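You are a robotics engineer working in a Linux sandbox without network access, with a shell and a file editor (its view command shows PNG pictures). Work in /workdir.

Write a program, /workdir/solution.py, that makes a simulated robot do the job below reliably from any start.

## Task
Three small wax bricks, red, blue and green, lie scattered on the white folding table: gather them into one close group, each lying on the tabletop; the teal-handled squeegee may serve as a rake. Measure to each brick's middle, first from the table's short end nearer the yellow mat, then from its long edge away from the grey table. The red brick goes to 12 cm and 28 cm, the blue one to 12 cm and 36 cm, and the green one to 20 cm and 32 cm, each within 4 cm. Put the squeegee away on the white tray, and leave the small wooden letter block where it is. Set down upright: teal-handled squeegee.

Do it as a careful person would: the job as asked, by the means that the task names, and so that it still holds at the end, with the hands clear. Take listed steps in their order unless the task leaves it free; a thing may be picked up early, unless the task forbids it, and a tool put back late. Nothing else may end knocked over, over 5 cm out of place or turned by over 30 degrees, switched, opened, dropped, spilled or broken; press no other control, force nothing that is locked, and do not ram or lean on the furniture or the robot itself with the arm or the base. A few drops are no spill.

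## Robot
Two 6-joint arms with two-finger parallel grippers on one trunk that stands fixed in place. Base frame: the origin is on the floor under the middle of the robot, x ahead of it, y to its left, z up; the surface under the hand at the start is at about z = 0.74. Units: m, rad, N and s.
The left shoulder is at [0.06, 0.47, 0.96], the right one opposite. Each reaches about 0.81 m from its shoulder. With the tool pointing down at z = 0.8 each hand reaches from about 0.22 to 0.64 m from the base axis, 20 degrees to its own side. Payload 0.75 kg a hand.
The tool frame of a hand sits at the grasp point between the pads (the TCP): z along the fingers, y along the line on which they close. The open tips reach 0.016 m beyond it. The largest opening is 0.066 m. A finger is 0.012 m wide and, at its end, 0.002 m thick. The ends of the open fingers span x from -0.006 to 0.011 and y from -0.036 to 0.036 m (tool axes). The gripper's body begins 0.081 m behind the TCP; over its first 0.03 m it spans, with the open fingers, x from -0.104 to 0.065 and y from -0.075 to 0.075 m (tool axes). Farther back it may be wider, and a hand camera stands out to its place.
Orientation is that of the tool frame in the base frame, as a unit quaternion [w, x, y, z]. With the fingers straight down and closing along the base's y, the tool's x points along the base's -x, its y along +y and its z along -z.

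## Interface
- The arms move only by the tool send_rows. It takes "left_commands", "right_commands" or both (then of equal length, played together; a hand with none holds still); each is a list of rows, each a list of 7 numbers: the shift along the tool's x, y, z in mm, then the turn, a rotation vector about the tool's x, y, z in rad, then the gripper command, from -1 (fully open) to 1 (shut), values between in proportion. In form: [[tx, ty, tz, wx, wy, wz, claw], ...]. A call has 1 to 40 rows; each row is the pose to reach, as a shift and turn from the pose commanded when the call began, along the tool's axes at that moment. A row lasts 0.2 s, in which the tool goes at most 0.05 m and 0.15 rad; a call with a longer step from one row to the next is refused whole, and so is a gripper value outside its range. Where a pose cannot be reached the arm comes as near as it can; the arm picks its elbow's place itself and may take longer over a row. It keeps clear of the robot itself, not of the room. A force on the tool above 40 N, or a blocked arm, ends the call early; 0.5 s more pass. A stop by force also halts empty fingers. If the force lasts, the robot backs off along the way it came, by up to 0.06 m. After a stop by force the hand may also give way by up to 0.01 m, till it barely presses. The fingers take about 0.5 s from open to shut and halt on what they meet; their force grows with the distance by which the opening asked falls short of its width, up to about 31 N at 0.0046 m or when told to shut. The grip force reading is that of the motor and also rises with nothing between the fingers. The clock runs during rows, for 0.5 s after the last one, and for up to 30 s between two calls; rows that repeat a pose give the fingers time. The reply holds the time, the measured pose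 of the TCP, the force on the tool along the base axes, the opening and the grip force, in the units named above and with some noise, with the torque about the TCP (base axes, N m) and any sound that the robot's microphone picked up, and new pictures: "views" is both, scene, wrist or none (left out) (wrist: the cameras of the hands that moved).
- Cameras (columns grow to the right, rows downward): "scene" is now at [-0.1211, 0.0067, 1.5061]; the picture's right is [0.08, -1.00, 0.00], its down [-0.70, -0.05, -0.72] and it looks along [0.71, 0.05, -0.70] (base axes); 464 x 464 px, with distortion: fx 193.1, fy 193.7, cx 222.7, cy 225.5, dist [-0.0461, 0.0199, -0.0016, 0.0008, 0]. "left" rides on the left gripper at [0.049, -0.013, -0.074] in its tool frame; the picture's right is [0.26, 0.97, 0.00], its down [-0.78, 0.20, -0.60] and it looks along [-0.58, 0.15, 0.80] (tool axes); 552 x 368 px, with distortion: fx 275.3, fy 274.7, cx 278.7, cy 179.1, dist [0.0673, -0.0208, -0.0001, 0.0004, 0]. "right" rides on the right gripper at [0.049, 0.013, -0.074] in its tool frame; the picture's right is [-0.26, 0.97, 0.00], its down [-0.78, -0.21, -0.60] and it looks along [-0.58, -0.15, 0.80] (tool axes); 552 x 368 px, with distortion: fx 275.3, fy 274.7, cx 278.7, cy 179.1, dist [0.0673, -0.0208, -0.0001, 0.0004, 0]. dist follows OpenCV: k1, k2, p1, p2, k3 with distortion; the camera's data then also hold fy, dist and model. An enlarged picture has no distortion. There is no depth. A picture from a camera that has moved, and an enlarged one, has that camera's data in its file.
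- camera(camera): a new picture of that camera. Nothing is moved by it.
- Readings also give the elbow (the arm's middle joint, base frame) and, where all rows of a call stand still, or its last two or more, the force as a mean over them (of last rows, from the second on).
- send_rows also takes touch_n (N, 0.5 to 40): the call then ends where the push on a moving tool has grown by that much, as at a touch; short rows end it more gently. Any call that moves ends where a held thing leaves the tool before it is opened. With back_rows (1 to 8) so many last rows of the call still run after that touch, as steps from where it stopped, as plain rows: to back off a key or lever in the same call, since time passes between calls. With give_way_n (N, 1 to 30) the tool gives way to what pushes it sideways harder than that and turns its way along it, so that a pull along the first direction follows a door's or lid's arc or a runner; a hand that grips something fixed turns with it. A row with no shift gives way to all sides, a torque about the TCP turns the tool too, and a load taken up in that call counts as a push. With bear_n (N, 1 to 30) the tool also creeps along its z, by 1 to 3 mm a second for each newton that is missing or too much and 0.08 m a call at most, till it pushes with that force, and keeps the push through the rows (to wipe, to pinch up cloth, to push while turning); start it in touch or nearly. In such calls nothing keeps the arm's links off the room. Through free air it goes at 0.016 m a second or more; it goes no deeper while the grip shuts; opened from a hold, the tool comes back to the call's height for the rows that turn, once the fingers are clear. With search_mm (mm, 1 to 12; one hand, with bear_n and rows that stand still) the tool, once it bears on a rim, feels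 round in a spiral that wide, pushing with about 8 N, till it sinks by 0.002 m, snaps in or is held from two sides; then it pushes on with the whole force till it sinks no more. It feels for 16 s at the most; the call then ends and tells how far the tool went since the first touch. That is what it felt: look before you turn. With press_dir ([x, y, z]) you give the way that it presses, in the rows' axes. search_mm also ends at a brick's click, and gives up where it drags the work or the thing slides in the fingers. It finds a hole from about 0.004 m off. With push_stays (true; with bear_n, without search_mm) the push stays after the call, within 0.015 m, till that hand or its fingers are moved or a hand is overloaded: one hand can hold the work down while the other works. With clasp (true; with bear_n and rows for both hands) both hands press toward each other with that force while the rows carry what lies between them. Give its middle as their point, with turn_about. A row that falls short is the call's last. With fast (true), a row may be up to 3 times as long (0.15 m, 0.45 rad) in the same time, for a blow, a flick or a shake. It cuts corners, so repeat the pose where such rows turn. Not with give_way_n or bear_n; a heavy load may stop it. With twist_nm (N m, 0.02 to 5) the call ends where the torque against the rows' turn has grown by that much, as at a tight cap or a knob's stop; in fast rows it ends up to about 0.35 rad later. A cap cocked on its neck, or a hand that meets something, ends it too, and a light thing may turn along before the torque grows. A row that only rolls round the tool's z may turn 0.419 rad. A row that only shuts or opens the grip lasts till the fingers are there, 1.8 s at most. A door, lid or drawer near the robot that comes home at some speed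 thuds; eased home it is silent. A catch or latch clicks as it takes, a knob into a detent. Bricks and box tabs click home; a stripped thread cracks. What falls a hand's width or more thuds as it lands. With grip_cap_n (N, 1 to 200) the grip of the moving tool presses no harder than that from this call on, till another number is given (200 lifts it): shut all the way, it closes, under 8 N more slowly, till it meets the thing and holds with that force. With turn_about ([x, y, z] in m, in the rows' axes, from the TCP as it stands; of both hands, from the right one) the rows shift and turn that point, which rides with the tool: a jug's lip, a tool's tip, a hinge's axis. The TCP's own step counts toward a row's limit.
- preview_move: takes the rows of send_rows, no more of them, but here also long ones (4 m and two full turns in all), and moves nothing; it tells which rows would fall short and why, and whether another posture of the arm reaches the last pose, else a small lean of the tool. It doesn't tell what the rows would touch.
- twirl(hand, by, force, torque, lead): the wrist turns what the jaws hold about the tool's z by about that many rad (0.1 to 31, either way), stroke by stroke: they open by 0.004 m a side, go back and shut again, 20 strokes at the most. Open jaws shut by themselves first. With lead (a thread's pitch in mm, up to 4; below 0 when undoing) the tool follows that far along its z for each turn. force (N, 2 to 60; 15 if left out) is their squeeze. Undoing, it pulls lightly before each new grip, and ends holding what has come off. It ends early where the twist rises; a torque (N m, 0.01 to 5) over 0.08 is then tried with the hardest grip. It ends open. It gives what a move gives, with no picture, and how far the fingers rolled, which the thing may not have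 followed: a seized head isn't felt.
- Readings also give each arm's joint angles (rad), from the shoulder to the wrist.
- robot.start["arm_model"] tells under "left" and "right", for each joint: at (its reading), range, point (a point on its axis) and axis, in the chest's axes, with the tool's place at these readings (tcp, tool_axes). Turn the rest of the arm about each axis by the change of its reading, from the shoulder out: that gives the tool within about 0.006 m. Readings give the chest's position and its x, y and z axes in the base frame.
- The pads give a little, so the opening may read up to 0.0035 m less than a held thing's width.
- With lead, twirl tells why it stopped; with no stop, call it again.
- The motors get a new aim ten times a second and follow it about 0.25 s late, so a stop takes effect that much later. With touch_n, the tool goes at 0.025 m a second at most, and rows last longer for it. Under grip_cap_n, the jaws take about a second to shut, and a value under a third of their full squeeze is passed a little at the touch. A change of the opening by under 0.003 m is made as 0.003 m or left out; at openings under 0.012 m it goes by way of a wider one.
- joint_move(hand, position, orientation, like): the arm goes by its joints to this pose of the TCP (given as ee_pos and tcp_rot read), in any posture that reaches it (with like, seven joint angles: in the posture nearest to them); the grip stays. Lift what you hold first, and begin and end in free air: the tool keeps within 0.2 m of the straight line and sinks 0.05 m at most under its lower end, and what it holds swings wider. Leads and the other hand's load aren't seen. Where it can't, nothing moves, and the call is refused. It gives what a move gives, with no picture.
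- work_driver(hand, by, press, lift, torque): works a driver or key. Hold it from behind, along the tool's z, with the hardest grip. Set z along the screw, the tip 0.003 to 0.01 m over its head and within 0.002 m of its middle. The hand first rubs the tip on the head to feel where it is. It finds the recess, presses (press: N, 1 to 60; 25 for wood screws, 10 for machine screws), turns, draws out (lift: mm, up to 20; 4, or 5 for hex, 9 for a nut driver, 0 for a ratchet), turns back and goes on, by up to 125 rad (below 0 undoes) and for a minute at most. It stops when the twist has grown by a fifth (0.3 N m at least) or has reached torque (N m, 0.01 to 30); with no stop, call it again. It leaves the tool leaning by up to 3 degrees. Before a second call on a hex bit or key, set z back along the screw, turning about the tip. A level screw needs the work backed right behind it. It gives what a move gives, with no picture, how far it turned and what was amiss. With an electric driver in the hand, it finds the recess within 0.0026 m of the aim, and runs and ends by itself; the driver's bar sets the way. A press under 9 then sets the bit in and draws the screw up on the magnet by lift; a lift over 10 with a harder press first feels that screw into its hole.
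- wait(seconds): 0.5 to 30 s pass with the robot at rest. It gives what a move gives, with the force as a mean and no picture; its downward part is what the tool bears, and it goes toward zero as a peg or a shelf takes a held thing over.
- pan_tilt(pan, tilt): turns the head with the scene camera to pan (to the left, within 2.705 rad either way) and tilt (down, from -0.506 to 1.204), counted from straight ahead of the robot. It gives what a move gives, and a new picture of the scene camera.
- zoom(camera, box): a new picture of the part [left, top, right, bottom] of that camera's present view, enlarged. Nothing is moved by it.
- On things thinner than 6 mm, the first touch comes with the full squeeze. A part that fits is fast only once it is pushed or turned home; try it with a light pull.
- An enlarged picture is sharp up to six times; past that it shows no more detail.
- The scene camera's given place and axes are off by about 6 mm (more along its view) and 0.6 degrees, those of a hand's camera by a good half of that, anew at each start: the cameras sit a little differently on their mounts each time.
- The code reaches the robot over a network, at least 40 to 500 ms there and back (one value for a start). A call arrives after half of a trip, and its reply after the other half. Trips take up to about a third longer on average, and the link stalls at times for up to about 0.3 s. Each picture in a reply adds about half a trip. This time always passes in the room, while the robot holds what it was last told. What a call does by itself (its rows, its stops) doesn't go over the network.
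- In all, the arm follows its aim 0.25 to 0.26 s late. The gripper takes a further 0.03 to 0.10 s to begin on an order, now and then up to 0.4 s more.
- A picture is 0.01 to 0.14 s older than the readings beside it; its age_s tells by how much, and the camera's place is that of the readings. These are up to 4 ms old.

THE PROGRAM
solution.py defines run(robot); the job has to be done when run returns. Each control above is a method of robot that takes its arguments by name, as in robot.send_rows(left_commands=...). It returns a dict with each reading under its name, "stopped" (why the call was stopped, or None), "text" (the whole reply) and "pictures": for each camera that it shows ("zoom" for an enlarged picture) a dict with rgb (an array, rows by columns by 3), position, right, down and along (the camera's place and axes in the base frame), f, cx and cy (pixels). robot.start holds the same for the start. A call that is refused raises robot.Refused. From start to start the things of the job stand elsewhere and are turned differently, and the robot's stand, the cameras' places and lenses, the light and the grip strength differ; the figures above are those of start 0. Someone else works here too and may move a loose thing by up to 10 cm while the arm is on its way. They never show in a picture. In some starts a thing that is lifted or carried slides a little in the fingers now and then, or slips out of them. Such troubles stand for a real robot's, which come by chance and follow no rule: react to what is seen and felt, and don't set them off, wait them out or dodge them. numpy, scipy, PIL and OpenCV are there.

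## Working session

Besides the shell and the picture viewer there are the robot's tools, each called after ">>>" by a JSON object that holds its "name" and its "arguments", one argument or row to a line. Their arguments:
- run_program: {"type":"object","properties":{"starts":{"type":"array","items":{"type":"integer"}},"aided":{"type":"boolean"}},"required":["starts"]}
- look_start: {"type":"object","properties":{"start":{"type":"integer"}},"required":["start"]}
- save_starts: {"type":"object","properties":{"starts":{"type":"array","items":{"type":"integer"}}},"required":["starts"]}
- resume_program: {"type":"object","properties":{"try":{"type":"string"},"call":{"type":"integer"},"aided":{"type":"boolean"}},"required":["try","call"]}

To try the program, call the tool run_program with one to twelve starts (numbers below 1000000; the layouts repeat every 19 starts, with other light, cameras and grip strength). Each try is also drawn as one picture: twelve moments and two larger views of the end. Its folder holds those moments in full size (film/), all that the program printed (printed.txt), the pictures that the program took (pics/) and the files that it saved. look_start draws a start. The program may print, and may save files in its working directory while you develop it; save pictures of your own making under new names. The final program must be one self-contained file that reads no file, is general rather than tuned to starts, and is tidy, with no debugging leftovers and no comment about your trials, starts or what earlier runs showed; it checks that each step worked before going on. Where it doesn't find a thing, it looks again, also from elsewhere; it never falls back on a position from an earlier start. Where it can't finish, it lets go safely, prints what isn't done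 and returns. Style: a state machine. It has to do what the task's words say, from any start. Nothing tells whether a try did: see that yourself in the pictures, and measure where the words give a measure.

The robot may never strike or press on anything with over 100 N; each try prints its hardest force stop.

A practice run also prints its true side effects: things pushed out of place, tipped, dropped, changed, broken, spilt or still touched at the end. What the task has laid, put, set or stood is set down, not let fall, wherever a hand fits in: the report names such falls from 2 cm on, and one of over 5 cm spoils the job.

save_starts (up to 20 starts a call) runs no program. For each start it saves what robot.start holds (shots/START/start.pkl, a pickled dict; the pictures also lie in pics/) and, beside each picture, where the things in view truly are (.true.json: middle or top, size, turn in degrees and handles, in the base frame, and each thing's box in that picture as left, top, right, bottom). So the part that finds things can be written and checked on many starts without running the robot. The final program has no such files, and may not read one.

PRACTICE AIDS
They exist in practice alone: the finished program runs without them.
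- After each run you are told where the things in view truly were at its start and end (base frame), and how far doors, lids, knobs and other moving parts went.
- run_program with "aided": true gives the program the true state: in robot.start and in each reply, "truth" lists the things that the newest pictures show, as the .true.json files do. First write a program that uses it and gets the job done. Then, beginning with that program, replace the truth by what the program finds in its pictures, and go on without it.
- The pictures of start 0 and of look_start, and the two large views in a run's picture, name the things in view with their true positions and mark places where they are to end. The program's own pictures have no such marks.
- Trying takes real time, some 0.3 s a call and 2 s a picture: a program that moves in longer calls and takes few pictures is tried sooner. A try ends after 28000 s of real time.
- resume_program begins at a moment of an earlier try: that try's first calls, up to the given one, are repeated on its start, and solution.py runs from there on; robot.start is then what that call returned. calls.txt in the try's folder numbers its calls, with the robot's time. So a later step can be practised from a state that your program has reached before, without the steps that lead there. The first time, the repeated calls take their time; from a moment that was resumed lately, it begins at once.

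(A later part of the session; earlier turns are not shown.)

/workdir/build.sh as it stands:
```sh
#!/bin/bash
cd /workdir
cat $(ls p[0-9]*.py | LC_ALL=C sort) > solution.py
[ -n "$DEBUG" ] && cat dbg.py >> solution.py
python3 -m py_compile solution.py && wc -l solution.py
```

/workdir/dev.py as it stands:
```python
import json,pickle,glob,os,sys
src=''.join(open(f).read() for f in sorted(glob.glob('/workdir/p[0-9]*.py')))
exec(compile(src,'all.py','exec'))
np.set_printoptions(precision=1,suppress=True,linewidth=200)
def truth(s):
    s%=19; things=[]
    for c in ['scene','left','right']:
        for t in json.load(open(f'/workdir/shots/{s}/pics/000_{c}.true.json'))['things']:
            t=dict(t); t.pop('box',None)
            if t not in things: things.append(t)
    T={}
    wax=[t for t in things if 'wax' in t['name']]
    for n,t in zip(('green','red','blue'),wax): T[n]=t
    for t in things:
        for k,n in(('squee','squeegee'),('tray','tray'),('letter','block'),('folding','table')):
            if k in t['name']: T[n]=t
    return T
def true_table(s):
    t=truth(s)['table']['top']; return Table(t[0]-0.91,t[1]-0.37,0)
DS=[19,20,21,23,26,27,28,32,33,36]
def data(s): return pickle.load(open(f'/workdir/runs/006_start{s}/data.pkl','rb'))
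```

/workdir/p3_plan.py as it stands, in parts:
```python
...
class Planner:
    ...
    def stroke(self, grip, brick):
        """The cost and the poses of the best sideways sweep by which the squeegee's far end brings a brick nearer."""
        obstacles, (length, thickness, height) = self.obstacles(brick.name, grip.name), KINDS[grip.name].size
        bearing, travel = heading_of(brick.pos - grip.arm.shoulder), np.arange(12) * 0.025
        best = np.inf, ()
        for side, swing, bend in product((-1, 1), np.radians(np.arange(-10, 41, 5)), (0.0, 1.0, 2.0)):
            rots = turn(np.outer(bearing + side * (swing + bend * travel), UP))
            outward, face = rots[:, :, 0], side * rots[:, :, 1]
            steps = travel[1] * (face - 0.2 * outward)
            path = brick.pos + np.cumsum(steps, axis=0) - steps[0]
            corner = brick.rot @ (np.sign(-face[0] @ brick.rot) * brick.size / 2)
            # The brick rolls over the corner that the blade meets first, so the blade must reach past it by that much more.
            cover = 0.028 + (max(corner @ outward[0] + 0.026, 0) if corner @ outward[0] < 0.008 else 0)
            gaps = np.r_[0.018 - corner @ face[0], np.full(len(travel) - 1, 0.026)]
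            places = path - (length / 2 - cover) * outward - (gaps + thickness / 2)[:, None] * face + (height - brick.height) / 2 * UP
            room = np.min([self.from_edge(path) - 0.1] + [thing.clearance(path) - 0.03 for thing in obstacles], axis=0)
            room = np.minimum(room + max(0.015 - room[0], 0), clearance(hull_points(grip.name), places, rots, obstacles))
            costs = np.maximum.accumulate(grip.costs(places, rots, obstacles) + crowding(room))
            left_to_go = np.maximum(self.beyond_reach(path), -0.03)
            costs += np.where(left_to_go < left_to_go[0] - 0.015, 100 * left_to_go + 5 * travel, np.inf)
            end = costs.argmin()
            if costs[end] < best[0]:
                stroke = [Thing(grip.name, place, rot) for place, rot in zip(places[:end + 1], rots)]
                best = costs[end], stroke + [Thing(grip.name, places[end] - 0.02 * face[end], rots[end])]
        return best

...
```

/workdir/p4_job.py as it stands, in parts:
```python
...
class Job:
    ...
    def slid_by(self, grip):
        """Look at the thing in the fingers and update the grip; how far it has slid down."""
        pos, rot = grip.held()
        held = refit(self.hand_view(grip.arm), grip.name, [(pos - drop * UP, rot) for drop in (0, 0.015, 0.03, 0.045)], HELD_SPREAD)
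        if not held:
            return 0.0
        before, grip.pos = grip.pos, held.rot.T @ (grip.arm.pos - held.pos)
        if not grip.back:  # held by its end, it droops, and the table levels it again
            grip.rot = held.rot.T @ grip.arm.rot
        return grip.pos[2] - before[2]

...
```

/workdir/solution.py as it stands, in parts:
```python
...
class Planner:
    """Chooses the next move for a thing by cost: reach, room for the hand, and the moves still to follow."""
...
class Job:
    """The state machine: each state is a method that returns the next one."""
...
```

```bash
cd /workdir && grep -v "held " runs/023_start61/log.txt | sed -n '22,100p' | cut -c1-170; python3 t14.py runs/023_start61 44 0.045 17 50 | cut -c1-200
```

```text
[138s #15] grip
    opening 0.0315
[140s #17] carry
      #18 move left [ 0.378 -0.12   0.856] ok True err [ -0.6   0.4 -10.5] str 0.538 F [4.3, -5.6, -10.9] op 0.0315
      #20 move left [ 0.421 -0.089  0.856] ok True err [-1.   2.2 -1.2] str 0.539 F [-1.3, 1.2, -11.6] op 0.0315
      #22 move left [ 0.435 -0.079  0.856] ok True err [-0.  -1.1  3.4] str 0.540 F [-14.6, 15.6, -1.1] op 0.0315
      #24 move left [ 0.443 -0.06   0.856] ok True err [-1.6  0.4 -2.7] str 0.531 F [18.0, -20.0, -7.6] op 0.0315
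      #26 move left [ 0.459 -0.022  0.859] ok True err [-0.9  1.2  0.3] str 0.513 F [16.8, -16.9, -8.8] op 0.0315
      #28 move left [0.475 0.016 0.86 ] ok True err [-0.2 -0.9  1.4] str 0.496 F [17.7, -17.3, -7.6] op 0.0315
      #30 move left [0.491 0.054 0.861] ok True err [ 0.  -0.6 -0.2] str 0.480 F [16.6, -15.1, -8.3] op 0.0315
      #32 move left [0.507 0.092 0.86 ] ok True err [0.7 0.  0. ] str 0.466 F [18.1, -13.5, -8.2] op 0.0315
      #34 move left [0.523 0.13  0.859] ok True err [0.9 0.1 1.1] str 0.452 F [17.0, -12.2, -8.5] op 0.0315
      #36 move left [0.531 0.15  0.858] ok True err [-0.8 -0.5  0.4] str 0.446 F [16.6, -11.1, -7.6] op 0.0315
      #38 move left [0.563 0.134 0.857] ok True err [-0.5 -0.4  3.7] str 0.479 F [-15.6, 10.9, 0.6] op 0.0315
      #40 move left [0.596 0.118 0.856] ok True err [ 0.3  0.5 -0.8] str 0.513 F [-16.2, 13.6, 0.7] op 0.0315
      #42 move left [0.628 0.102 0.856] ok True err [-0.2  0.8  0.1] str 0.548 F [-19.7, 15.8, 0.5] op 0.0315
      #44 move left [0.661 0.087 0.856] ok True err [ 1.8 -0.9 -1.2] str 0.582 F [-26.9, 21.2, 0.1] op 0.0315
[165s #46] set_down
      #47 move left [0.663 0.086 0.81 ] ok True err [-0.4 -0.  -0.4] str 0.582 F [0.7, 0.4, 3.5] op 0.0315
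      #48 move left [0.663 0.086 0.807] ok True err [-1.4  0.5 -2.8] str 0.582 F [-17.7, 15.7, 4.3] op 0.0315
      #49 move left [0.663 0.086 0.804] ok True err [ 0.1 -0.1 -0.4] str 0.582 F [-14.0, 10.8, 4.1] op 0.0315
      #50 move left [0.663 0.086 0.801] ok True err [ 1.3 -1.8  2.6] str 0.583 F [-26.1, 20.1, 3.8] op 0.0315
      #51 move left [0.663 0.086 0.798] ok True err [ 2.4 -2.6  6.3] str 0.583 F [-3.7, 2.6, 3.6] op 0.0315
      #52 move left [0.663 0.086 0.795] ok True err [ 1.7 -2.1  4.5] str 0.583 F [-8.9, 6.5, 3.2] op 0.0315
      #53 move left [0.663 0.086 0.792] ok True err [ 1.9 -2.2  5.2] str 0.583 F [-6.7, 4.9, 5.2] op 0.0315
      #54 move left [0.663 0.086 0.789] ok True err [ 1.4 -2.1  4.8] str 0.583 F [-14.6, 11.6, 5.9] op 0.0315
      #55 move left [0.663 0.086 0.786] ok True err [ 2.3 -2.5  7.5] str 0.583 F [-21.5, 15.8, 8.6] op 0.0315
    LAND squeegee rake -4.5 -4.6
[175s #55] rake
   RAKE down [0.665 0.084 0.793] [([0.713, 0.068, 0.775], 163.0, 1, [0.74, 0.81])]
      #57 move left [0.665 0.084 0.795] ok True err [ 0.1 -1.3  0.8] str 0.586 F [-26.3, 22.0, 3.3] op 0.0315
      #58 move left [0.673 0.135 0.795] ok True err [-1.1 -3.6 -1.9] str 0.566 F [25.2, -18.6, -9.3] op 0.0315
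   RAKE step [0.672 0.132 0.793] [([0.72, 0.117, 0.775], 165.0, 1, [0.74, 0.811])]
      #60 move left [0.674 0.157 0.795] ok True err [-0.4  0.9 -2.2] str 0.558 F [25.5, -17.6, -10.6] op 0.0315
   RAKE step [0.673 0.158 0.793] [([0.723, 0.147, 0.775], 168.0, 1, [0.74, 0.811])]
      #62 move left [0.674 0.179 0.795] ok True err [-0.3  1.4 -2.3] str 0.549 F [23.5, -15.8, -11.5] op 0.0315
   RAKE step [0.673 0.18  0.793] [([0.724, 0.171, 0.776], 171.0, 1, [0.74, 0.811])]
      #64 move left [0.673 0.2   0.795] ok True err [ 0.9  0.5 -0.8] str 0.540 F [21.9, -13.0, -13.8] op 0.0315
   RAKE step [0.673 0.201 0.795] [([0.724, 0.194, 0.778], 174.0, 1, [0.742, 0.814])]
      #66 move left [0.67  0.222 0.795] ok True err [-1.4  1.1 -0.2] str 0.531 F [22.4, -13.4, -12.1] op 0.0315
   RAKE step [0.669 0.223 0.795] [([0.72, 0.219, 0.778], 177.0, 1, [0.743, 0.814])]
      #68 move left [0.667 0.244 0.795] ok True err [-0.1 -0.7  1.6] str 0.522 F [21.0, -12.1, -12.1] op 0.0315
   RAKE step [0.667 0.243 0.797] [([0.718, 0.241, 0.781], 179.0, 1, [0.745, 0.817])]
      #70 move left [0.663 0.265 0.795] ok True err [ 0.3 -0.2  1.2] str 0.512 F [17.3, -10.2, -11.9] op 0.0315
   RAKE step [0.663 0.265 0.797] [([0.715, 0.265, 0.781], -178.0, 1, [0.745, 0.817])]
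      #72 move left [0.657 0.286 0.795] ok True err [ 0.5 -1.1  0.6] str 0.502 F [18.9, -8.5, -12.8] op 0.0315
   RAKE step [0.658 0.285 0.796] [([0.71, 0.288, 0.781], -175.0, 1, [0.745, 0.817])]
      #74 move left [0.66  0.266 0.795] ok True err [-0.1  1.2  5.8] str 0.512 F [-17.7, 9.1, 4.2] op 0.0315
   RAKE step [0.66  0.268 0.801] [([0.712, 0.27, 0.786], -175.0, 2, [0.749, 0.823])]
   RAKE result {'red': (array([0.391, 0.018, 0.749]), 0.56), 'blue': (array([0.736, 0.136, 0.749]), 0.754), 'green': (array([ 0.592, -0.053,  0.749]), 0.676)}
[191s #76] carry
      #77 move left [0.66  0.268 0.856] ok True err [-1.  -0.3 -7.2] str 0.511 F [-2.2, 1.0, -11.4] op 0.0315
      #79 move left [0.632 0.229 0.856] ok True err [-0.2  2.6 -1.1] str 0.506 F [20.7, -11.4, -8.9] op 0.0315
      #81 move left [0.603 0.19  0.861] ok True err [-1.3 -0.6 -0.9] str 0.503 F [12.2, -8.1, -11.2] op 0.0315
      #83 move left [0.589 0.171 0.863] ok True err [0.8 0.6 0.4] str 0.503 F [20.0, -14.3, -7.5] op 0.0315
      #85 move left [0.561 0.132 0.866] ok True err [ 0.9 -0.6  2.5] str 0.503 F [-0.5, 0.9, -12.0] op 0.0315
      #87 move left [0.533 0.093 0.868] ok True err [ 0.8 -0.5  2.9] str 0.504 F [-3.4, 3.1, -7.6] op 0.0315
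      #89 move left [0.519 0.074 0.868] ok True err [0.6 0.8 3. ] str 0.506 F [-15.6, 14.3, -1.2] op 0.0315
      #91 move left [0.491 0.035 0.867] ok True err [ 0.7 -0.7  1. ] str 0.510 F [-15.7, 15.4, -1.1] op 0.0315
      #93 move left [ 0.463 -0.004  0.866] ok True err [-1.6  0.6 -2.3] str 0.515 F [-13.2, 15.1, 0.8] op 0.0315
      #95 move left [ 0.448 -0.023  0.864] ok True err [-0.2  1.4 -0.1] str 0.518 F [-15.1, 17.0, -0.1] op 0.0315
      #97 move left [ 0.434 -0.043  0.862] ok True err [ 2.  -1.3  0.6] str 0.522 F [-13.5, 17.1, 1.6] op 0.0315
      #99 move left [ 0.42  -0.062  0.86 ] ok True err [-0.   0.3  1.4] str 0.526 F [-7.7, 11.4, 2.8] op 0.0315
      #101 move left [ 0.392 -0.101  0.856] ok True err [ 0.   0.6 -2. ] str 0.536 F [-13.7, 18.9, 2.2] op 0.0315
      #103 move left [ 0.378 -0.12   0.856] ok True err [-0.9  1.3 -0.1] str 0.542 F [-13.1, 18.7, 2.9] op 0.0315
    #105 MOVED blue [0.736 0.136 0.749] hd 24 tilt 0.0 mis 0.07 -> blue [0.749 0.337 0.749] hd 2 tilt 0.0 mis 0.05
[217s #105] carry
[217s #106] set_down
      #107 move left [ 0.377 -0.119  0.81 ] ok True err [-0.4 -0.8 -0.5] str 0.539 F [3.2, -3.1, 3.4] op 0.0315
      #108 move left [ 0.377 -0.119  0.807] ok True err [-0.6  0.  -0.7] str 0.539 F [-9.2, 15.7, 5.9] op 0.0315
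      #109 move left [ 0.377 -0.119  0.804] ok True err [-0.2 -1.1  1.3] str 0.539 F [-5.8, 9.5, 6.5] op 0.0315
      #110 move left [ 0.377 -0.119  0.801] ok True err [ 0.6 -2.4  2.9] str 0.539 F [-9.3, 12.9, 6.2] op 0.0315
      #111 move left [ 0.377 -0.119  0.798] ok True err [ 0.7 -2.7  5.6] str 0.539 F [-10.0, 17.1, 8.0] op 0.0315
      #112 move left [ 0.377 -0.119  0.795] ok True err [ 1.  -3.5  6.5] str 0.540 F [-11.6, 17.6, 8.3] op 0.0315
    LAND squeegee let_go 3.5 3.8
[226s #112] let_go
      #113 move left [ 0.378 -0.123  0.802] ok True err [-0.1 -1.5  2.2] str 0.543 F [-12.7, 20.0, 3.5] op 0.0315
    #115 SEAT squeegee [ 0.376 -0.169  0.777] hd -81 tilt 1.5 mis 0.02 foot-tray [ -35.419 -470.107]
        TRUE [ -36. -468.   26.] tilt 0 askew -28.0
17 grip lean 46.0 j [ 47.2  23.2 -59.5] nominal pitch 1.9 roll -1.7 z 778 | pitch 1.4 z 777 mis 0.02 | pitch 1.4 z 777 mis 0.02 TRUE z 775 tilt 2 
19 carry lean 45.1 j [ 37.3  27.9 -48.7] nominal pitch 1.0 roll -1.8 z 825 | pitch 1.4 z 826 mis 0.03 | pitch 1.5 z 826 mis 0.03 TRUE z 823 tilt 2 
21 carry lean 42.6 j [ 30.8  30.2 -39.6] nominal pitch -1.5 roll -3.1 z 832 | pitch -1.2 z 833 mis 0.02 | pitch -1.1 z 833 mis 0.03 TRUE z 830 tilt 4 
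23 carry lean 42.5 j [ 28.4  30.6 -35.6] nominal pitch -1.7 roll -3.5 z 836 | pitch -3.4 z 836 mis 0.02 | pitch -3.4 z 836 mis 0.02 TRUE z 835 tilt 5 
25 carry lean 41.2 j [ 27.6  28.8 -34.6] nominal pitch -3.0 roll -3.5 z 829 | pitch -4.6 z 828 mis 0.03 | pitch -4.5 z 828 mis 0.03 TRUE z 828 tilt 5 
27 carry lean 40.1 j [ 24.8  26.1 -30. ] nominal pitch -4.1 roll -3.6 z 834 | pitch -6.2 z 833 mis 0.02 | pitch -6.1 z 833 mis 0.03 TRUE z 833 tilt 6 
29 carry lean 38.5 j [ 19.5  25.  -23.1] nominal pitch -5.6 roll -3.2 z 835 | pitch -7.4 z 834 mis 0.03 | pitch -5.4 z 836 mis 0.03 TRUE z 834 tilt 7 
31 carry lean 38.4 j [ 14.5  21.3 -16.1] nominal pitch -5.7 roll -2.5 z 834 | pitch -5.0 z 835 mis 0.02 | pitch -4.9 z 835 mis 0.03 TRUE z 834 tilt 7 
33 carry lean 37.7 j [ 6.4 19.6 -6.1] nominal pitch -6.3 roll -1.7 z 834 | pitch -5.4 z 835 mis 0.02 | pitch -5.3 z 835 mis 0.03 TRUE z 834 tilt 7 
35 carry lean 39.1 j [-3.2 15.9  5.9] nominal pitch -5.0 roll -1.2 z 834 | pitch -4.1 z 836 mis 0.02 | pitch -4.0 z 836 mis 0.02 TRUE z 836 tilt 6 
37 carry lean 39.7 j [-11.6  14.1  15.4] nominal pitch -4.3 roll -0.5 z 833 | pitch -3.4 z 835 mis 0.02 | pitch -3.3 z 835 mis 0.02 TRUE z 835 tilt 5 
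39 carry lean 40.4 j [-17.1  19.1  22.9] nominal pitch -3.6 roll -0.1 z 836 | pitch -2.8 z 837 mis 0.02 | pitch -2.8 z 837 mis 0.02 TRUE z 838 tilt 4 
41 carry lean 41.3 j [-20.9  23.5  28.8] nominal pitch -2.7 roll -0.1 z 831 | pitch -2.0 z 832 mis 0.02 | pitch -1.9 z 832 mis 0.02 TRUE z 834 tilt 3 
43 carry lean 42.7 j [-23.2  29.4  32.6] nominal pitch -1.3 roll 0.1 z 833 | pitch -0.5 z 834 mis 0.02 | pitch -0.6 z 834 mis 0.02 TRUE z 836 tilt 2 
45 carry lean 43.7 j [-21.8  38.8  32.1] nominal pitch -0.3 roll -0.2 z 833 | pitch 0.4 z 834 mis 0.02 | pitch 0.4 z 834 mis 0.02 TRUE z 836 tilt 1 
46 carry lean 43.7 j [-21.8  38.8  32.1] nominal pitch -0.3 roll -0.2 z 833 TRUE z 836 tilt 1 
```

```bash
cd /workdir && sed -i 's/(face - 0.2 \* outward)/(face - 0.1 * outward)/' p3_plan.py && sed -i 's/# held by its end, it droops, and the table levels it again/# held by its end it may droop, and the table levels it again/' p4_job.py && ./build.sh && cat dev.py | head -30; nproc; time python3 evrake.py 0 4 > my/evrake.txt; cut -c1-170 my/evrake.txt
```

```text
1340 solution.py
import json,pickle,glob,os,sys
src=''.join(open(f).read() for f in sorted(glob.glob('/workdir/p[0-9]*.py')))
exec(compile(src,'all.py','exec'))
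np.set_printoptions(precision=1,suppress=True,linewidth=200)
def truth(s):
    s%=19; things=[]
    for c in ['scene','left','right']:
        for t in json.load(open(f'/workdir/shots/{s}/pics/000_{c}.true.json'))['things']:
            t=dict(t); t.pop('box',None)
            if t not in things: things.append(t)
    T={}
    wax=[t for t in things if 'wax' in t['name']]
    for n,t in zip(('green','red','blue'),wax): T[n]=t
    for t in things:
        for k,n in(('squee','squeegee'),('tray','tray'),('letter','block'),('folding','table')):
            if k in t['name']: T[n]=t
    return T
def true_table(s):
    t=truth(s)['table']['top']; return Table(t[0]-0.91,t[1]-0.37,0)
DS=[19,20,21,23,26,27,28,32,33,36]
def data(s): return pickle.load(open(f'/workdir/runs/006_start{s}/data.pkl','rb'))
2
ok    0 b [0.66, 0.07] r0.717 r:dr8/0 b:dl44/0 b:L15 g:dl40/0 s:R12 s:L0 5s
ok    1 g [0.66, 0.08] r0.719 r:dr14/0 r:R15 b:L15 g:dl44/2 s:R12 s:L24 4s
ok    2 g [0.69, -0.13] r0.719 r:dr26/0 b:dl32/0 g:dr44/2 s:R12 s:L24 2s
ok    3 g [0.74, -0.12] r0.765 r:R15 b:R15 g:sR44^8t21RAKE10>0.655 g:dl32/0 g:R15 s:R12 s:L24 1s
ok    4 g [0.66, -0.02] r0.750 r:R15 b:dl44/0 g:sR0 g:sL44^6t4RAKE4>0.651 g:dr32/0 s:R24 s:L12 2s
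ok    5 b [0.68, -0.07] r0.736 r:R15 b:sR12 b:sR44^7t9RAKE7>0.655 b:dl32/0 b:dl44/0 b:dr40/0 b:R0 g:dr28/0 s:L34 2s
ok    6 b [0.71, 0.12] r0.735 r:R0 b:dl44/18 g:R15 s:R12 s:L24 1s
ok    7 g [0.75, -0.29] r0.717 r:R0 b:dr16/0 g:dr44/0 g:R15 s:R0 s:L24 3s
ok    8 g [0.7, -0.12] r0.728 r:R15 b:L35 g:sR44^9t30RAKE9>0.665 g:dl36/0 s:R0 s:L24 3s
ok    9 g [0.73, -0.07] r0.781 r:R0 b:dl44/0 g:sR44^7t13RAKE8>0.660 g:dl34/0 g:R25 s:R24 s:L24 2s
ok   10 g [0.66, -0.06] r0.723 r:R15 b:dl44/0 g:dr44/6 s:R0 s:L24 1s
ok   12 b [0.64, 0.04] r0.723 r:R0 b:dl44/6 g:dr14/0 s:R12 s:L12 2s
ok   13 g [0.73, -0.17] r0.731 r:R15 b:dl24/0 b:L25 g:sR0 g:sR44^6t3RAKE6>0.672 g:dr42/0 g:R15 s:R12 s:L24 4s
ok   14 b [0.68, 0.05] r0.746 r:dr24/0 r:R25 b:sR12 b:sL44^6t2RAKE6>0.667 b:dr36/0 g:dr8/0 s:R24 s:L24 3s
ok   15 b [0.61, -0.0] r0.722 r:dr8/0 b:dr44/4 g:R25 s:R0 s:R24 2s
ok   16 g [0.61, 0.01] r0.716 r:R15 b:L25 g:dl44/0 s:R0 s:L24 1s
ok   17 g [0.61, -0.0] r0.724 r:R15 b:L25 g:dr44/6 s:R12 s:L12 4s
ok   18 g [0.76, -0.18] r0.755 r:R0 b:dl40/0 g:sR44^7t10RAKE10>0.659 g:dr34/0 s:R0 s:R24 2s
ok    0 g [0.65, 0.03] r0.740 r:dr8/0 b:L25 g:sR0 g:sR44^7t14RAKE3>0.667 g:dl36/0 s:R12 s:L0 8s
ok    1 g [0.68, 0.04] r0.754 r:dr14/0 r:R15 b:L15 g:sR12 g:sL44^8t7RAKE6>0.658 g:sR0 g:dr34/0 s:R12 s:L24 6s
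ok    2 b [0.65, 0.04] r0.734 r:dr26/0 b:sR44^8t17RAKE3>0.659 b:dl34/0 g:dr34/0 s:R12 s:L24 3s
ok    3 g [0.72, -0.15] r0.732 r:R15 b:R15 g:sR44^9t35RAKE9>0.678 g:dr44/0 s:R12 s:L24 2s
ok    4 b [0.72, 0.1] r0.760 r:R15 b:sR0 b:sL44^6t4RAKE10>0.705 b:dl44/0 g:dr38/0 s:R24 s:L12 2s
ok    5 g [0.73, -0.18] r0.731 r:R15 b:dr32/0 g:sR12 g:sR44^10t26RAKE6>0.688 g:dr42/0 s:L24 3s
ok    6 b [0.66, 0.06] r0.730 r:R0 b:sR0 b:sL44^8t9RAKE6>0.664 b:dr36/0 g:R15 s:L24 2s
ok    7 g [0.75, -0.21] r0.734 r:R0 b:dr16/0 g:sR0 g:sR44^10t28RAKE9>0.675 g:dr38/0 g:R15 s:R34 5s
FAIL  8 g [0.76, -0.18] r0.753 r:R15 b:L35 g:sR44^9t30RAKE3>0.763 s:R0 s:L24 4s
FAIL  9 b [0.71, 0.03] r0.783 r:R0 g:dr44/0 s:R24 s:L24 2s
ok   10 b [0.66, 0.0] r0.758 r:R15 b:sR0 b:sL44^7t9RAKE1>0.742 b:dr44/16 g:dr38/0 s:R0 s:L24 3s
ok   12 b [0.67, 0.02] r0.753 r:R0 b:sR44^8t21RAKE4>0.654 b:dl32/0 g:dr14/0 s:R12 s:L12 3s
ok   13 g [0.72, -0.18] r0.723 r:R15 b:dl24/0 b:L25 g:dr44/6 s:R0 s:L24 2s
ok   14 r [0.69, -0.12] r0.719 r:dr44/0 r:R35 b:dl38/0 g:dr8/0 s:R24 s:L24 3s
ok   15 b [0.61, -0.01] r0.718 r:dr8/0 b:dr44/0 g:R25 s:R0 s:R24 2s
ok   16 g [0.62, 0.0] r0.729 r:R15 b:L25 g:sR0 g:sR44^7t14RAKE3>0.654 g:dl32/0 s:R12 s:L24 3s
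ok   17 g [0.7, -0.07] r0.757 r:R15 b:L25 g:sR44^8t21RAKE7>0.668 g:dl36/0 s:R12 s:L12 5s
ok   18 b [0.61, -0.01] r0.720 r:R0 b:dr44/2 g:dr38/0 s:R0 s:R24 2s
ok    0 g [0.65, 0.04] r0.729 r:dr8/0 b:L25 g:sR0 g:sR44^7t14RAKE3>0.655 g:dl32/0 s:R12 s:L0 8s
ok    1 g [0.65, 0.01] r0.752 r:dr14/0 r:R15 b:L15 g:sR44^6t7RAKE4>0.656 g:dl32/0 s:R12 s:L24 5s
ok    2 g [0.69, -0.11] r0.722 r:dr26/0 b:dl32/0 g:dr44/4 s:R12 s:L24 2s
ok    3 g [0.75, -0.19] r0.749 r:R15 b:R15 g:sR44^9t33RAKE11>0.678 g:dr44/0 s:R12 s:L24 1s
ok    4 b [0.74, 0.16] r0.746 r:R15 b:sR0 b:sL44^7t8RAKE7>0.678 b:dl40/0 g:dr38/0 s:R24 s:L12 3s
ok    5 g [0.75, -0.24] r0.727 r:R15 b:dr32/0 g:sR12 g:sR44^10t24RAKE7>0.694 g:dr44/0 s:L24 3s
ok    6 b [0.69, 0.07] r0.747 r:R0 b:sR0 b:sL44^8t10RAKE7>0.665 b:dr36/0 g:R15 s:L24 2s
ok    7 g [0.72, -0.15] r0.735 r:R0 b:dr16/0 g:sR0 g:sR44^11t32RAKE6>0.669 g:dr40/0 g:R25 s:R34 5s
ok    8 g [0.69, -0.1] r0.733 r:R15 b:L35 g:sR44^7t10RAKE6>0.672 g:dr38/0 s:R0 s:L24 4s
ok    9 g [0.73, -0.05] r0.790 r:R0 b:dl44/0 g:sR44^7t13RAKE8>0.652 g:dl32/0 g:R25 s:R24 s:L24 2s
ok   10 g [0.68, -0.06] r0.746 r:R15 b:dl44/0 g:sR0 g:sR44^8t6RAKE6>0.658 g:dl34/0 s:R0 s:L24 2s
ok   12 b [0.63, 0.01] r0.732 r:R0 b:sR44^9t28RAKE3>0.658 b:dl34/0 g:dr14/0 s:R12 s:L12 3s
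ok   13 g [0.71, -0.1] r0.749 r:R15 b:dl24/0 b:L25 g:sR0 g:sR44^6t5RAKE8>0.670 g:dl38/0 g:R15 s:R12 s:L24 3s
ok   14 b [0.62, -0.01] r0.723 r:dr24/0 r:R25 b:dr44/6 g:dr8/0 s:R24 s:L24 2s
ok   15 b [0.61, 0.01] r0.716 r:dr8/0 b:dl44/0 g:R25 s:R0 s:R24 2s
ok   16 g [0.62, -0.01] r0.727 r:R15 b:L25 g:sR0 g:sR44^6t7RAKE3>0.666 g:dl36/0 s:R12 s:L24 3s
ok   17 g [0.7, -0.07] r0.758 r:R15 b:L25 g:sR44^8t21RAKE7>0.669 g:dl36/0 s:R12 s:L12 5s
ok   18 b [0.67, 0.02] r0.761 r:R0 b:sR44^8t20RAKE4>0.662 b:dl34/0 b:L25 g:dr38/0 s:R0 s:R24 4s
ok    0 b [0.71, 0.13] r0.729 r:dr8/0 b:sR12 b:sL44^6t2RAKE2>0.703 b:dl44/0 b:L15 g:dl40/0 g:R15 s:L24 7s
ok    1 g [0.64, 0.03] r0.725 r:dr14/0 r:R15 b:L15 g:dl44/6 s:R12 s:L24 4s
ok    2 g [0.7, -0.09] r0.744 r:dr26/0 b:dl32/0 g:sR44^7t14RAKE8>0.663 g:dl34/0 g:R15 s:R12 s:L24 2s
ok    3 g [0.73, -0.21] r0.723 r:R15 b:R15 g:dr44/6 s:R12 s:L24 1s
ok    4 b [0.74, 0.16] r0.744 r:R15 b:sR0 b:sL44^7t8RAKE7>0.676 b:dl40/0 g:dr38/0 s:R24 s:L12 2s
ok    5 g [0.72, -0.2] r0.716 r:R15 b:dr32/0 g:dr44/0 s:R12 s:L34 1s
ok    6 b [0.71, 0.13] r0.736 r:R0 b:dl44/18 g:R15 s:R12 s:L24 1s
ok    7 g [0.74, -0.14] r0.755 r:R0 b:dr16/0 g:sR0 g:sR44^7t14RAKE10>0.668 g:dl36/0 g:R25 s:R34 4s
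ok    8 b [0.71, 0.09] r0.748 r:R15 b:sR0 b:sL44^6t4RAKE2>0.727 b:dl44/8 b:L25 g:dr42/0 g:R0 s:R24 2s
ok    9 b [0.7, 0.14] r0.723 r:R0 b:dl44/6 g:dr44/0 s:R24 s:L24 1s
ok   10 g [0.68, -0.01] r0.772 r:R15 b:dl44/0 g:sR0 g:sL44^7t8RAKE11>0.725 g:sL44^8t18RAKE2>0.696 g:dl44/0 s:R0 s:L24 3s
ok   12 b [0.66, 0.02] r0.752 r:R0 b:sR44^8t21RAKE4>0.653 b:dl32/0 g:dr14/0 s:R12 s:L12 2s
ok   13 g [0.75, -0.1] r0.781 r:R15 b:dl24/0 b:L25 g:sR0 g:sR44^7t10RAKE9>0.672 g:dl38/0 g:R15 s:R12 s:L24 3s
ok   14 b [0.63, -0.03] r0.719 r:dr24/0 r:R25 b:dr44/2 g:dr8/0 s:R24 s:L24 2s
ok   16 g [0.65, 0.04] r0.731 r:R15 b:L25 g:sR0 g:sR44^7t13RAKE3>0.656 g:dl32/0 s:R12 s:L24 3s
ok   17 g [0.65, 0.01] r0.752 r:R15 b:L25 g:sR44^9t25RAKE4>0.656 g:dl32/0 s:R12 s:L12 5s
ok   18 b [0.62, -0.02] r0.718 r:R0 b:dr44/0 g:dr38/0 s:R0 s:R24 2s
real	1m44.733s
user	3m23.904s
sys	0m2.517s
```

```bash
cd /workdir && cat > exp_rake2.py <<'E'

# ---- experiment: rake more often
Planner.FINGER_REACH = 0.64
_rake = Job.rake
def rake(self):
    r = _rake(self)
    self.planner.FINGER_REACH = 0.7
    return r
Job.rake = rake
E
DEBUG=1 ./build.sh && cat exp_rake2.py >> solution.py
```

```text
1430 solution.py
```

>>> {"name": "run_program", "arguments": {
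  "starts": [76,77,78,79,81,83,84,85],
  "aided": true
}}

```text
start 76: the program ran to its end; ended at 468 s after 340 calls; force stops 0; side effects: none; picture: runs/024_start76/film.png
truly, at the start (base frame, m): encaustic wax cake middle [0.565, 0.02, 0.749], turned -35.0 degrees; white folding table top [1.09, -0.05, 0.74], turned 180.0 degrees; encaustic wax cake middle [0.505, -0.299, 0.749], turned -147.0 degrees; encaustic wax cake middle [0.626, 0.146, 0.749], turned 74.0 degrees; teal-handled squeegee middle [0.387, -0.364, 0.775], turned -168.0 degrees; gesso tray middle [0.385, 0.244, 0.749], turned -24.0 degrees; paint jar lid middle [0.569, 0.388, 0.9], turned 114.0 degrees; paint jar middle [0.569, 0.388, 0.865], turned 114.0 degrees; paint jar lid middle [0.57, 0.388, 0.817], turned 105.0 degrees; paint jar middle [0.57, 0.388, 0.782], turned 105.0 degrees; paint jar lid middle [0.477, 0.455, 0.9], turned 114.0 degrees; wood type letter A middle [0.673, -0.23, 0.751], turned 180.0 degrees; paint jar middle [0.477, 0.455, 0.865], turned 114.0 degrees; paint jar lid middle [0.478, 0.455, 0.817], turned 105.0 degrees; paint jar middle [0.478, 0.455, 0.782], turned 105.0 degrees
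truly, at the end (base frame, m): encaustic wax cake middle [0.381, -0.102, 0.749], turned -52.0 degrees; white folding table top [1.09, -0.05, 0.74], turned 180.0 degrees; encaustic wax cake middle [0.298, -0.14, 0.749], turned 178.0 degrees; encaustic wax cake middle [0.299, -0.075, 0.749], turned -3.0 degrees; teal-handled squeegee middle [0.386, 0.244, 0.787], turned 84.0 degrees; gesso tray middle [0.385, 0.242, 0.749], turned -24.0 degrees; paint jar lid middle [0.477, 0.455, 0.9], turned 114.0 degrees; paint jar middle [0.477, 0.455, 0.865], turned 114.0 degrees; paint jar lid middle [0.478, 0.455, 0.817], turned 105.0 degrees; paint jar lid middle [0.569, 0.388, 0.9], turned 114.0 degrees; paint jar middle [0.478, 0.455, 0.782], turned 105.0 degrees; paint jar lid middle [0.42, 0.65, 0.809], turned 160.0 degrees; paint jar lid middle [0.602, 0.502, 0.9], turned 114.0 degrees; paint jar middle [0.569, 0.388, 0.865], turned 114.0 degrees; paint jar middle [0.602, 0.502, 0.865], turned 114.0 degrees; paint jar middle [0.42, 0.65, 0.778], turned 160.0 degrees
attempts {'red': 2, 'blue': 1, 'green': 3, 'squeegee': 2}    PLAN carry right lean 44 cost 12.8 final False RAKE 4 squeegee [ 0.399 -
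    #170 MOVED block [ 0.681 -0.235  0.752] hd 94 tilt 0.0 mis 0.04 -> bloc
    #170 MOVED green [0.573 0.016 0.749] hd 56 tilt 0.0 mis 0.06 -> green [
    #191 MOVED block [ 0.532 -0.006  0.752] hd 57 tilt 0.0 mis 0.17 -> bloc

start 77: the program ran to its end; ended at 277 s after 228 calls; force stops 0; side effects: none; picture: runs/024_start77/film.png
truly, at the start (base frame, m): encaustic wax cake middle [0.589, 0.079, 0.749], turned 56.0 degrees; white folding table top [1.04, 0.05, 0.74], turned 180.0 degrees; encaustic wax cake middle [0.602, -0.242, 0.749], turned -164.0 degrees; encaustic wax cake middle [0.588, 0.256, 0.749], turned -50.0 degrees; teal-handled squeegee middle [0.515, -0.156, 0.775], turned 11.0 degrees; gesso tray middle [0.436, 0.255, 0.749], turned 75.0 degrees; paint jar lid middle [0.519, 0.488, 0.9], turned 114.0 degrees; paint jar middle [0.519, 0.488, 0.865], turned 114.0 degrees; paint jar lid middle [0.52, 0.488, 0.817], turned 105.0 degrees; paint jar lid middle [0.427, 0.555, 0.9], turned 114.0 degrees; paint jar middle [0.427, 0.555, 0.865], turned 114.0 degrees; paint jar middle [0.52, 0.488, 0.782], turned 105.0 degrees; paint jar lid middle [0.428, 0.555, 0.817], turned 105.0 degrees; paint jar middle [0.428, 0.555, 0.782], turned 105.0 degrees; paint jar lid middle [0.552, 0.602, 0.9], turned 114.0 degrees; paint jar middle [0.552, 0.602, 0.865], turned 114.0 degrees
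truly, at the end (base frame, m): encaustic wax cake middle [0.338, -0.016, 0.749], turned -42.0 degrees; white folding table top [1.04, 0.05, 0.74], turned 180.0 degrees; encaustic wax cake middle [0.253, -0.039, 0.749], turned -107.0 degrees; encaustic wax cake middle [0.255, 0.044, 0.749], turned 169.0 degrees; teal-handled squeegee middle [0.437, 0.244, 0.79], turned -159.0 degrees; gesso tray middle [0.437, 0.255, 0.749], turned 75.0 degrees; paint jar lid middle [0.427, 0.555, 0.9], turned 114.0 degrees; paint jar middle [0.427, 0.555, 0.865], turned 114.0 degrees; paint jar lid middle [0.519, 0.488, 0.9], turned 114.0 degrees; paint jar lid middle [0.428, 0.555, 0.817], turned 105.0 degrees; paint jar middle [0.519, 0.488, 0.865], turned 114.0 degrees; paint jar lid middle [0.52, 0.488, 0.817], turned 105.0 degrees; paint jar middle [0.428, 0.555, 0.782], turned 105.0 degrees; paint jar lid middle [0.552, 0.602, 0.9], turned 114.0 degrees; paint jar middle [0.552, 0.602, 0.865], turned 114.0 degrees; paint jar middle [0.52, 0.488, 0.782], turned 105.0 degrees
attempts {'red': 2, 'blue': 1, 'green': 1, 'squeegee': 2}

start 78: the program ran to its end; ended at 407 s after 303 calls; force stops 0; side effects: none; picture: runs/024_start78/film.png
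truly, at the start (base frame, m): encaustic wax cake middle [0.637, -0.149, 0.749], turned -169.0 degrees; white folding table top [1.19, -0.1, 0.74], turned 180.0 degrees; encaustic wax cake middle [0.675, -0.321, 0.749], turned -102.0 degrees; encaustic wax cake middle [0.586, 0.079, 0.749], turned -62.0 degrees; teal-handled squeegee middle [0.496, -0.374, 0.775], turned 138.0 degrees; gesso tray middle [0.348, 0.151, 0.749], turned 173.0 degrees; paint jar lid middle [0.577, 0.405, 0.9], turned 114.0 degrees; paint jar lid middle [0.669, 0.338, 0.9], turned 114.0 degrees; paint jar middle [0.577, 0.405, 0.865], turned 114.0 degrees; wood type letter A middle [0.68, -0.241, 0.751], turned 180.0 degrees
truly, at the end (base frame, m): encaustic wax cake middle [0.482, -0.149, 0.749], turned 174.0 degrees; white folding table top [1.19, -0.1, 0.74], turned 180.0 degrees; encaustic wax cake middle [0.401, -0.187, 0.749], turned -76.0 degrees; encaustic wax cake middle [0.403, -0.1, 0.749], turned 18.0 degrees; teal-handled squeegee middle [0.348, 0.152, 0.787], turned -128.0 degrees; gesso tray middle [0.349, 0.153, 0.749], turned 173.0 degrees; paint jar lid middle [0.577, 0.405, 0.9], turned 114.0 degrees; paint jar middle [0.577, 0.405, 0.865], turned 114.0 degrees; paint jar lid middle [0.52, 0.6, 0.809], turned 160.0 degrees; paint jar lid middle [0.578, 0.405, 0.817], turned 105.0 degrees; paint jar middle [0.52, 0.6, 0.778], turned 160.0 degrees; paint jar middle [0.578, 0.405, 0.782], turned 105.0 degrees; paint jar lid middle [0.669, 0.338, 0.9], turned 114.0 degrees; paint jar lid middle [0.702, 0.452, 0.9], turned 114.0 degrees; flat paint brush middle [0.32, 0.74, 0.745], turned -177.0 degrees; fluid paint bottle lid middle [0.62, 0.67, 0.847], turned -170.0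 degrees
attempts {'red': 1, 'blue': 2, 'green': 2, 'squeegee': 2}    PLAN carry right lean 44 cost 13.8 final False RAKE 4 squeegee [ 0.503 -
    #169 MOVED green [ 0.644 -0.15   0.749] hd 99 tilt 0.0 mis 0.03 -> gree

start 79: the program ran to its end; ended at 418 s after 272 calls; force stops 0; side effects: none; picture: runs/024_start79/film.png
truly, at the start (base frame, m): encaustic wax cake middle [0.668, -0.18, 0.749], turned 68.0 degrees; white folding table top [1.19, -0.1, 0.74], turned -180.0 degrees; encaustic wax cake middle [0.568, -0.353, 0.749], turned -152.0 degrees; encaustic wax cake middle [0.385, -0.019, 0.749], turned -161.0 degrees; teal-handled squeegee middle [0.44, -0.361, 0.775], turned -72.0 degrees; gesso tray middle [0.405, 0.174, 0.749], turned 170.0 degrees; wood type letter A middle [0.636, -0.28, 0.751], turned -180.0 degrees
truly, at the end (base frame, m): encaustic wax cake middle [0.668, -0.18, 0.749], turned 68.0 degrees; white folding table top [1.19, -0.1, 0.74], turned -180.0 degrees; encaustic wax cake middle [0.397, -0.192, 0.749], turned -179.0 degrees; encaustic wax cake middle [0.406, -0.111, 0.749], turned -179.0 degrees; teal-handled squeegee middle [0.408, 0.174, 0.787], turned 52.0 degrees; gesso tray middle [0.406, 0.174, 0.749], turned 170.0 degrees; paint jar lid middle [0.577, 0.405, 0.9], turned 114.0 degrees; paint jar middle [0.577, 0.405, 0.865], turned 114.0 degrees; paint jar lid middle [0.52, 0.6, 0.809], turned 160.0 degrees; paint jar lid middle [0.578, 0.405, 0.817], turned 105.0 degrees; paint jar middle [0.52, 0.6, 0.778], turned 160.0 degrees; paint jar middle [0.578, 0.405, 0.782], turned 105.0 degrees; paint jar lid middle [0.669, 0.338, 0.9], turned 114.0 degrees; paint jar lid middle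 [0.702, 0.452, 0.9], turned 114.0 degrees; flat paint brush middle [0.32, 0.74, 0.745], turned -177.0 degrees; fluid paint bottle lid middle [0.62, 0.67, 0.847], turned -170.0 degrees
attempts {'red': 2, 'blue': 1, 'green': 10, 'squeegee': 2}     #38 MOVED block [ 0.634 -0.283  0.752] hd 93 tilt 0.0 mis 0.04 -> block
   PLAN carry right lean 44 cost 17.6 final False RAKE 2 squeegee [ 0.439 -
    #89 MOVED block [ 0.634 -0.283  0.752] hd 93 tilt 0.0 mis 0.04 -> block
   PLAN carry right lean 44 cost 19.6 final False RAKE 2 squeegee [ 0.439 -
    #97 MOVED block [ 0.634 -0.283  0.752] hd 93 tilt 0.0 mis 0.04 -> block
   PLAN carry right lean 44 cost 21.6 final False RAKE 2 squeegee [ 0.439 -
    #105 MOVED block [ 0.635 -0.282  0.752]

start 81: the program ran to its end; ended at 234 s after 201 calls; force stops 0; side effects: none; picture: runs/024_start81/film.png
truly, at the start (base frame, m): encaustic wax cake middle [0.656, -0.238, 0.749], turned 180.0 degrees; white folding table top [1.19, -0.1, 0.74], turned -180.0 degrees; encaustic wax cake middle [0.575, -0.216, 0.749], turned 162.0 degrees; encaustic wax cake middle [0.581, -0.073, 0.749], turned -85.0 degrees; teal-handled squeegee middle [0.375, -0.282, 0.775], turned 8.0 degrees; gesso tray middle [0.449, 0.102, 0.749], turned 97.0 degrees; wood type letter A middle [0.68, -0.321, 0.751], turned -180.0 degrees; paint jar lid middle [0.577, 0.405, 0.9], turned 114.0 degrees; paint jar lid middle [0.669, 0.338, 0.9], turned 114.0 degrees; paint jar middle [0.577, 0.405, 0.865], turned 114.0 degrees; paint jar middle [0.669, 0.338, 0.865], turned 114.0 degrees; paint jar lid middle [0.578, 0.405, 0.817], turned 105.0 degrees; paint jar lid middle [0.67, 0.338, 0.817], turned 105.0 degrees
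truly, at the end (base frame, m): encaustic wax cake middle [0.489, -0.156, 0.749], turned -164.0 degrees; white folding table top [1.19, -0.1, 0.74], turned -180.0 degrees; encaustic wax cake middle [0.401, -0.193, 0.749], turned 177.0 degrees; encaustic wax cake middle [0.402, -0.115, 0.749], turned -76.0 degrees; teal-handled squeegee middle [0.453, 0.098, 0.787], turned 40.0 degrees; gesso tray middle [0.452, 0.103, 0.749], turned 96.0 degrees; paint jar lid middle [0.577, 0.405, 0.9], turned 114.0 degrees; paint jar middle [0.577, 0.405, 0.865], turned 114.0 degrees; paint jar lid middle [0.52, 0.6, 0.809], turned 160.0 degrees; paint jar lid middle [0.578, 0.405, 0.817], turned 105.0 degrees; paint jar middle [0.52, 0.6, 0.778], turned 160.0 degrees; paint jar middle [0.578, 0.405, 0.782], turned 105.0 degrees; paint jar lid middle [0.669, 0.338, 0.9], turned 114.0 degrees; flat paint brush middle [0.32, 0.74, 0.745], turned -177.0 degrees; paint jar lid middle [0.702, 0.452, 0.9], turned 114.0 degrees; paint jar middle [0.669, 0.338, 0.865], turned 114.0 degrees
attempts {'red': 2, 'blue': 1, 'green': 1, 'squeegee': 2}    #21 STOPPED stopped in row 1 (right hand): the held thing left the tool;

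start 83: the program ran to its end; ended at 509 s after 357 calls; force stops 0; side effects: none; picture: runs/024_start83/film.png
truly, at the start (base frame, m): encaustic wax cake middle [0.691, -0.217, 0.749], turned 31.0 degrees; white folding table top [1.14, -0.15, 0.74], turned -180.0 degrees; encaustic wax cake middle [0.513, -0.461, 0.749], turned -74.0 degrees; encaustic wax cake middle [0.486, -0.052, 0.749], turned -125.0 degrees; teal-handled squeegee middle [0.297, -0.359, 0.775], turned -24.0 degrees; gesso tray middle [0.362, 0.144, 0.749], turned -6.0 degrees; paint jar lid middle [0.527, 0.355, 0.9], turned 114.0 degrees; paint jar lid middle [0.619, 0.288, 0.9], turned 114.0 degrees; paint jar middle [0.527, 0.355, 0.865], turned 114.0 degrees; paint jar middle [0.619, 0.288, 0.865], turned 114.0 degrees; wood type letter A middle [0.63, -0.309, 0.751], turned -180.0 degrees; paint jar lid middle [0.528, 0.355, 0.817], turned 105.0 degrees; paint jar lid middle [0.62, 0.288, 0.817], turned 105.0 degrees; paint jar middle [0.528, 0.355, 0.782], turned 105.0 degrees; paint jar middle [0.62, 0.288, 0.782], turned 105.0 degrees
truly, at the end (base frame, m): encaustic wax cake middle [0.425, -0.202, 0.749], turned 49.0 degrees; white folding table top [1.14, -0.15, 0.74], turned -180.0 degrees; encaustic wax cake middle [0.338, -0.234, 0.749], turned -85.0 degrees; encaustic wax cake middle [0.348, -0.157, 0.749], turned -164.0 degrees; teal-handled squeegee middle [0.365, 0.143, 0.787], turned 51.0 degrees; gesso tray middle [0.362, 0.144, 0.749], turned -6.0 degrees; paint jar lid middle [0.527, 0.355, 0.9], turned 114.0 degrees; paint jar lid middle [0.47, 0.55, 0.809], turned 160.0 degrees; paint jar middle [0.527, 0.355, 0.865], turned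 114.0 degrees; paint jar middle [0.47, 0.55, 0.778], turned 160.0 degrees; paint jar lid middle [0.528, 0.355, 0.817], turned 105.0 degrees; fluid paint bottle lid middle [0.57, 0.62, 0.847], turned -170.0 degrees; paint jar middle [0.528, 0.355, 0.782], turned 105.0 degrees; paint jar lid middle [0.652, 0.402, 0.9], turned 114.0 degrees; flat paint brush middle [0.27, 0.69, 0.745], turned -177.0 degrees; paint jar lid middle [0.619, 0.288, 0.9], turned 114.0 degrees
attempts {'red': 1, 'blue': 1, 'green': 4, 'squeegee': 2}    PLAN carry right lean 44 cost 19.2 final False RAKE 2 squeegee [ 0.449 -
    #184 MOVED green [ 0.695 -0.21   0.749] hd 122 tilt 0.0 mis 0.05 -> gre

start 84: the program ran to its end; ended at 468 s after 337 calls; force stops 0; side effects: none; picture: runs/024_start84/film.png
truly, at the start (base frame, m): encaustic wax cake middle [0.683, -0.183, 0.749], turned -133.0 degrees; white folding table top [1.09, -0.1, 0.74], turned 180.0 degrees; encaustic wax cake middle [0.55, -0.209, 0.749], turned 176.0 degrees; encaustic wax cake middle [0.632, 0.116, 0.749], turned -100.0 degrees; teal-handled squeegee middle [0.399, -0.279, 0.775], turned -75.0 degrees; gesso tray middle [0.4, 0.068, 0.749], turned 3.0 degrees; paint jar lid middle [0.569, 0.338, 0.9], turned 114.0 degrees; paint jar lid middle [0.477, 0.405, 0.9], turned 114.0 degrees; paint jar middle [0.569, 0.338, 0.865], turned 114.0 degrees; paint jar middle [0.477, 0.405, 0.865], turned 114.0 degrees; wood type letter A middle [0.707, -0.28, 0.751], turned 180.0 degrees; paint jar lid middle [0.57, 0.338, 0.817], turned 105.0 degrees; paint jar lid middle [0.478, 0.405, 0.817], turned 105.0 degrees; paint jar middle [0.57, 0.338, 0.782], turned 105.0 degrees; paint jar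 middle [0.478, 0.405, 0.782], turned 105.0 degrees
truly, at the end (base frame, m): encaustic wax cake middle [0.374, -0.147, 0.749], turned -76.0 degrees; white folding table top [1.09, -0.1, 0.74], turned 180.0 degrees; encaustic wax cake middle [0.293, -0.197, 0.749], turned 89.0 degrees; encaustic wax cake middle [0.29, -0.133, 0.749], turned -159.0 degrees; teal-handled squeegee middle [0.398, 0.066, 0.787], turned -121.0 degrees; gesso tray middle [0.401, 0.07, 0.749], turned 3.0 degrees; paint jar lid middle [0.477, 0.405, 0.9], turned 114.0 degrees; paint jar middle [0.477, 0.405, 0.865], turned 114.0 degrees; paint jar lid middle [0.478, 0.405, 0.817], turned 105.0 degrees; paint jar lid middle [0.42, 0.6, 0.809], turned 160.0 degrees; paint jar middle [0.478, 0.405, 0.782], turned 105.0 degrees; paint jar middle [0.42, 0.6, 0.778], turned 160.0 degrees; paint jar lid middle [0.602, 0.452, 0.9], turned 114.0 degrees; paint jar lid middle [0.569, 0.338, 0.9], turned 114.0 degrees; paint jar middle [0.602, 0.452, 0.865], turned 114.0 degrees; paint jar middle [0.569, 0.338, 0.865], turned 114.0 degrees
attempts {'red': 2, 'blue': 3, 'green': 2, 'squeegee': 3}    PLAN carry left lean 44 cost 17.6 final False RAKE 2 squeegee [ 0.47  -0
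   #273 STOPPED stopped in row 6 (right hand): the held thing left the tool
   #291 STOPPED stopped in row 3 (right hand): the held thing left the tool

start 85: the program ran to its end; ended at 348 s after 320 calls; force stops 0; side effects: none; picture: runs/024_start85/film.png
truly, at the start (base frame, m): encaustic wax cake middle [0.637, -0.081, 0.749], turned 95.0 degrees; white folding table top [1.24, -0.051, 0.74], turned 180.0 degrees; encaustic wax cake middle [0.461, -0.326, 0.749], turned -159.0 degrees; encaustic wax cake middle [0.659, 0.107, 0.749], turned -64.0 degrees; teal-handled squeegee middle [0.447, -0.214, 0.775], turned 174.0 degrees; gesso tray middle [0.396, 0.161, 0.749], turned 20.0 degrees
truly, at the end (base frame, m): encaustic wax cake middle [0.534, -0.109, 0.749], turned 98.0 degrees; white folding table top [1.24, -0.051, 0.74], turned 180.0 degrees; encaustic wax cake middle [0.448, -0.134, 0.749], turned -176.0 degrees; encaustic wax cake middle [0.445, -0.06, 0.749], turned -177.0 degrees; teal-handled squeegee middle [0.393, 0.161, 0.787], turned 143.0 degrees; gesso tray middle [0.396, 0.161, 0.749], turned 20.0 degrees; paint jar lid middle [0.627, 0.455, 0.9], turned 114.0 degrees; paint jar middle [0.627, 0.455, 0.865], turned 114.0 degrees; paint jar lid middle [0.628, 0.455, 0.817], turned 105.0 degrees; paint jar lid middle [0.57, 0.65, 0.809], turned 160.0 degrees; paint jar middle [0.628, 0.455, 0.782], turned 105.0 degrees; paint jar middle [0.57, 0.65, 0.778], turned 160.0 degrees; paint jar lid middle [0.719, 0.388, 0.9], turned 114.0 degrees; paint jar middle [0.719, 0.388, 0.865], turned 114.0 degrees; flat paint brush middle [0.37, 0.79, 0.745], turned -177.0 degrees; paint jar lid middle [0.752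, 0.502, 0.9], turned 114.0 degrees
attempts {'red': 1, 'blue': 5, 'green': 1, 'squeegee': 1}     #52 SLID 38 grip [-6.241 -0.267 47.776]
   #55 STOPPED stopped in row 1 (right hand): the held thing left the tool;
   PLAN carry left lean 44 cost 17.7 final False RAKE 5 squeegee [0.422 0.0
    #146 MOVED blue [0.659 0.106 0.749] hd 27 tilt 0.0 mis 0.07 -> blue [0.
    #160 SLID 15 grip [-49.589  -4.028  35.295]
```

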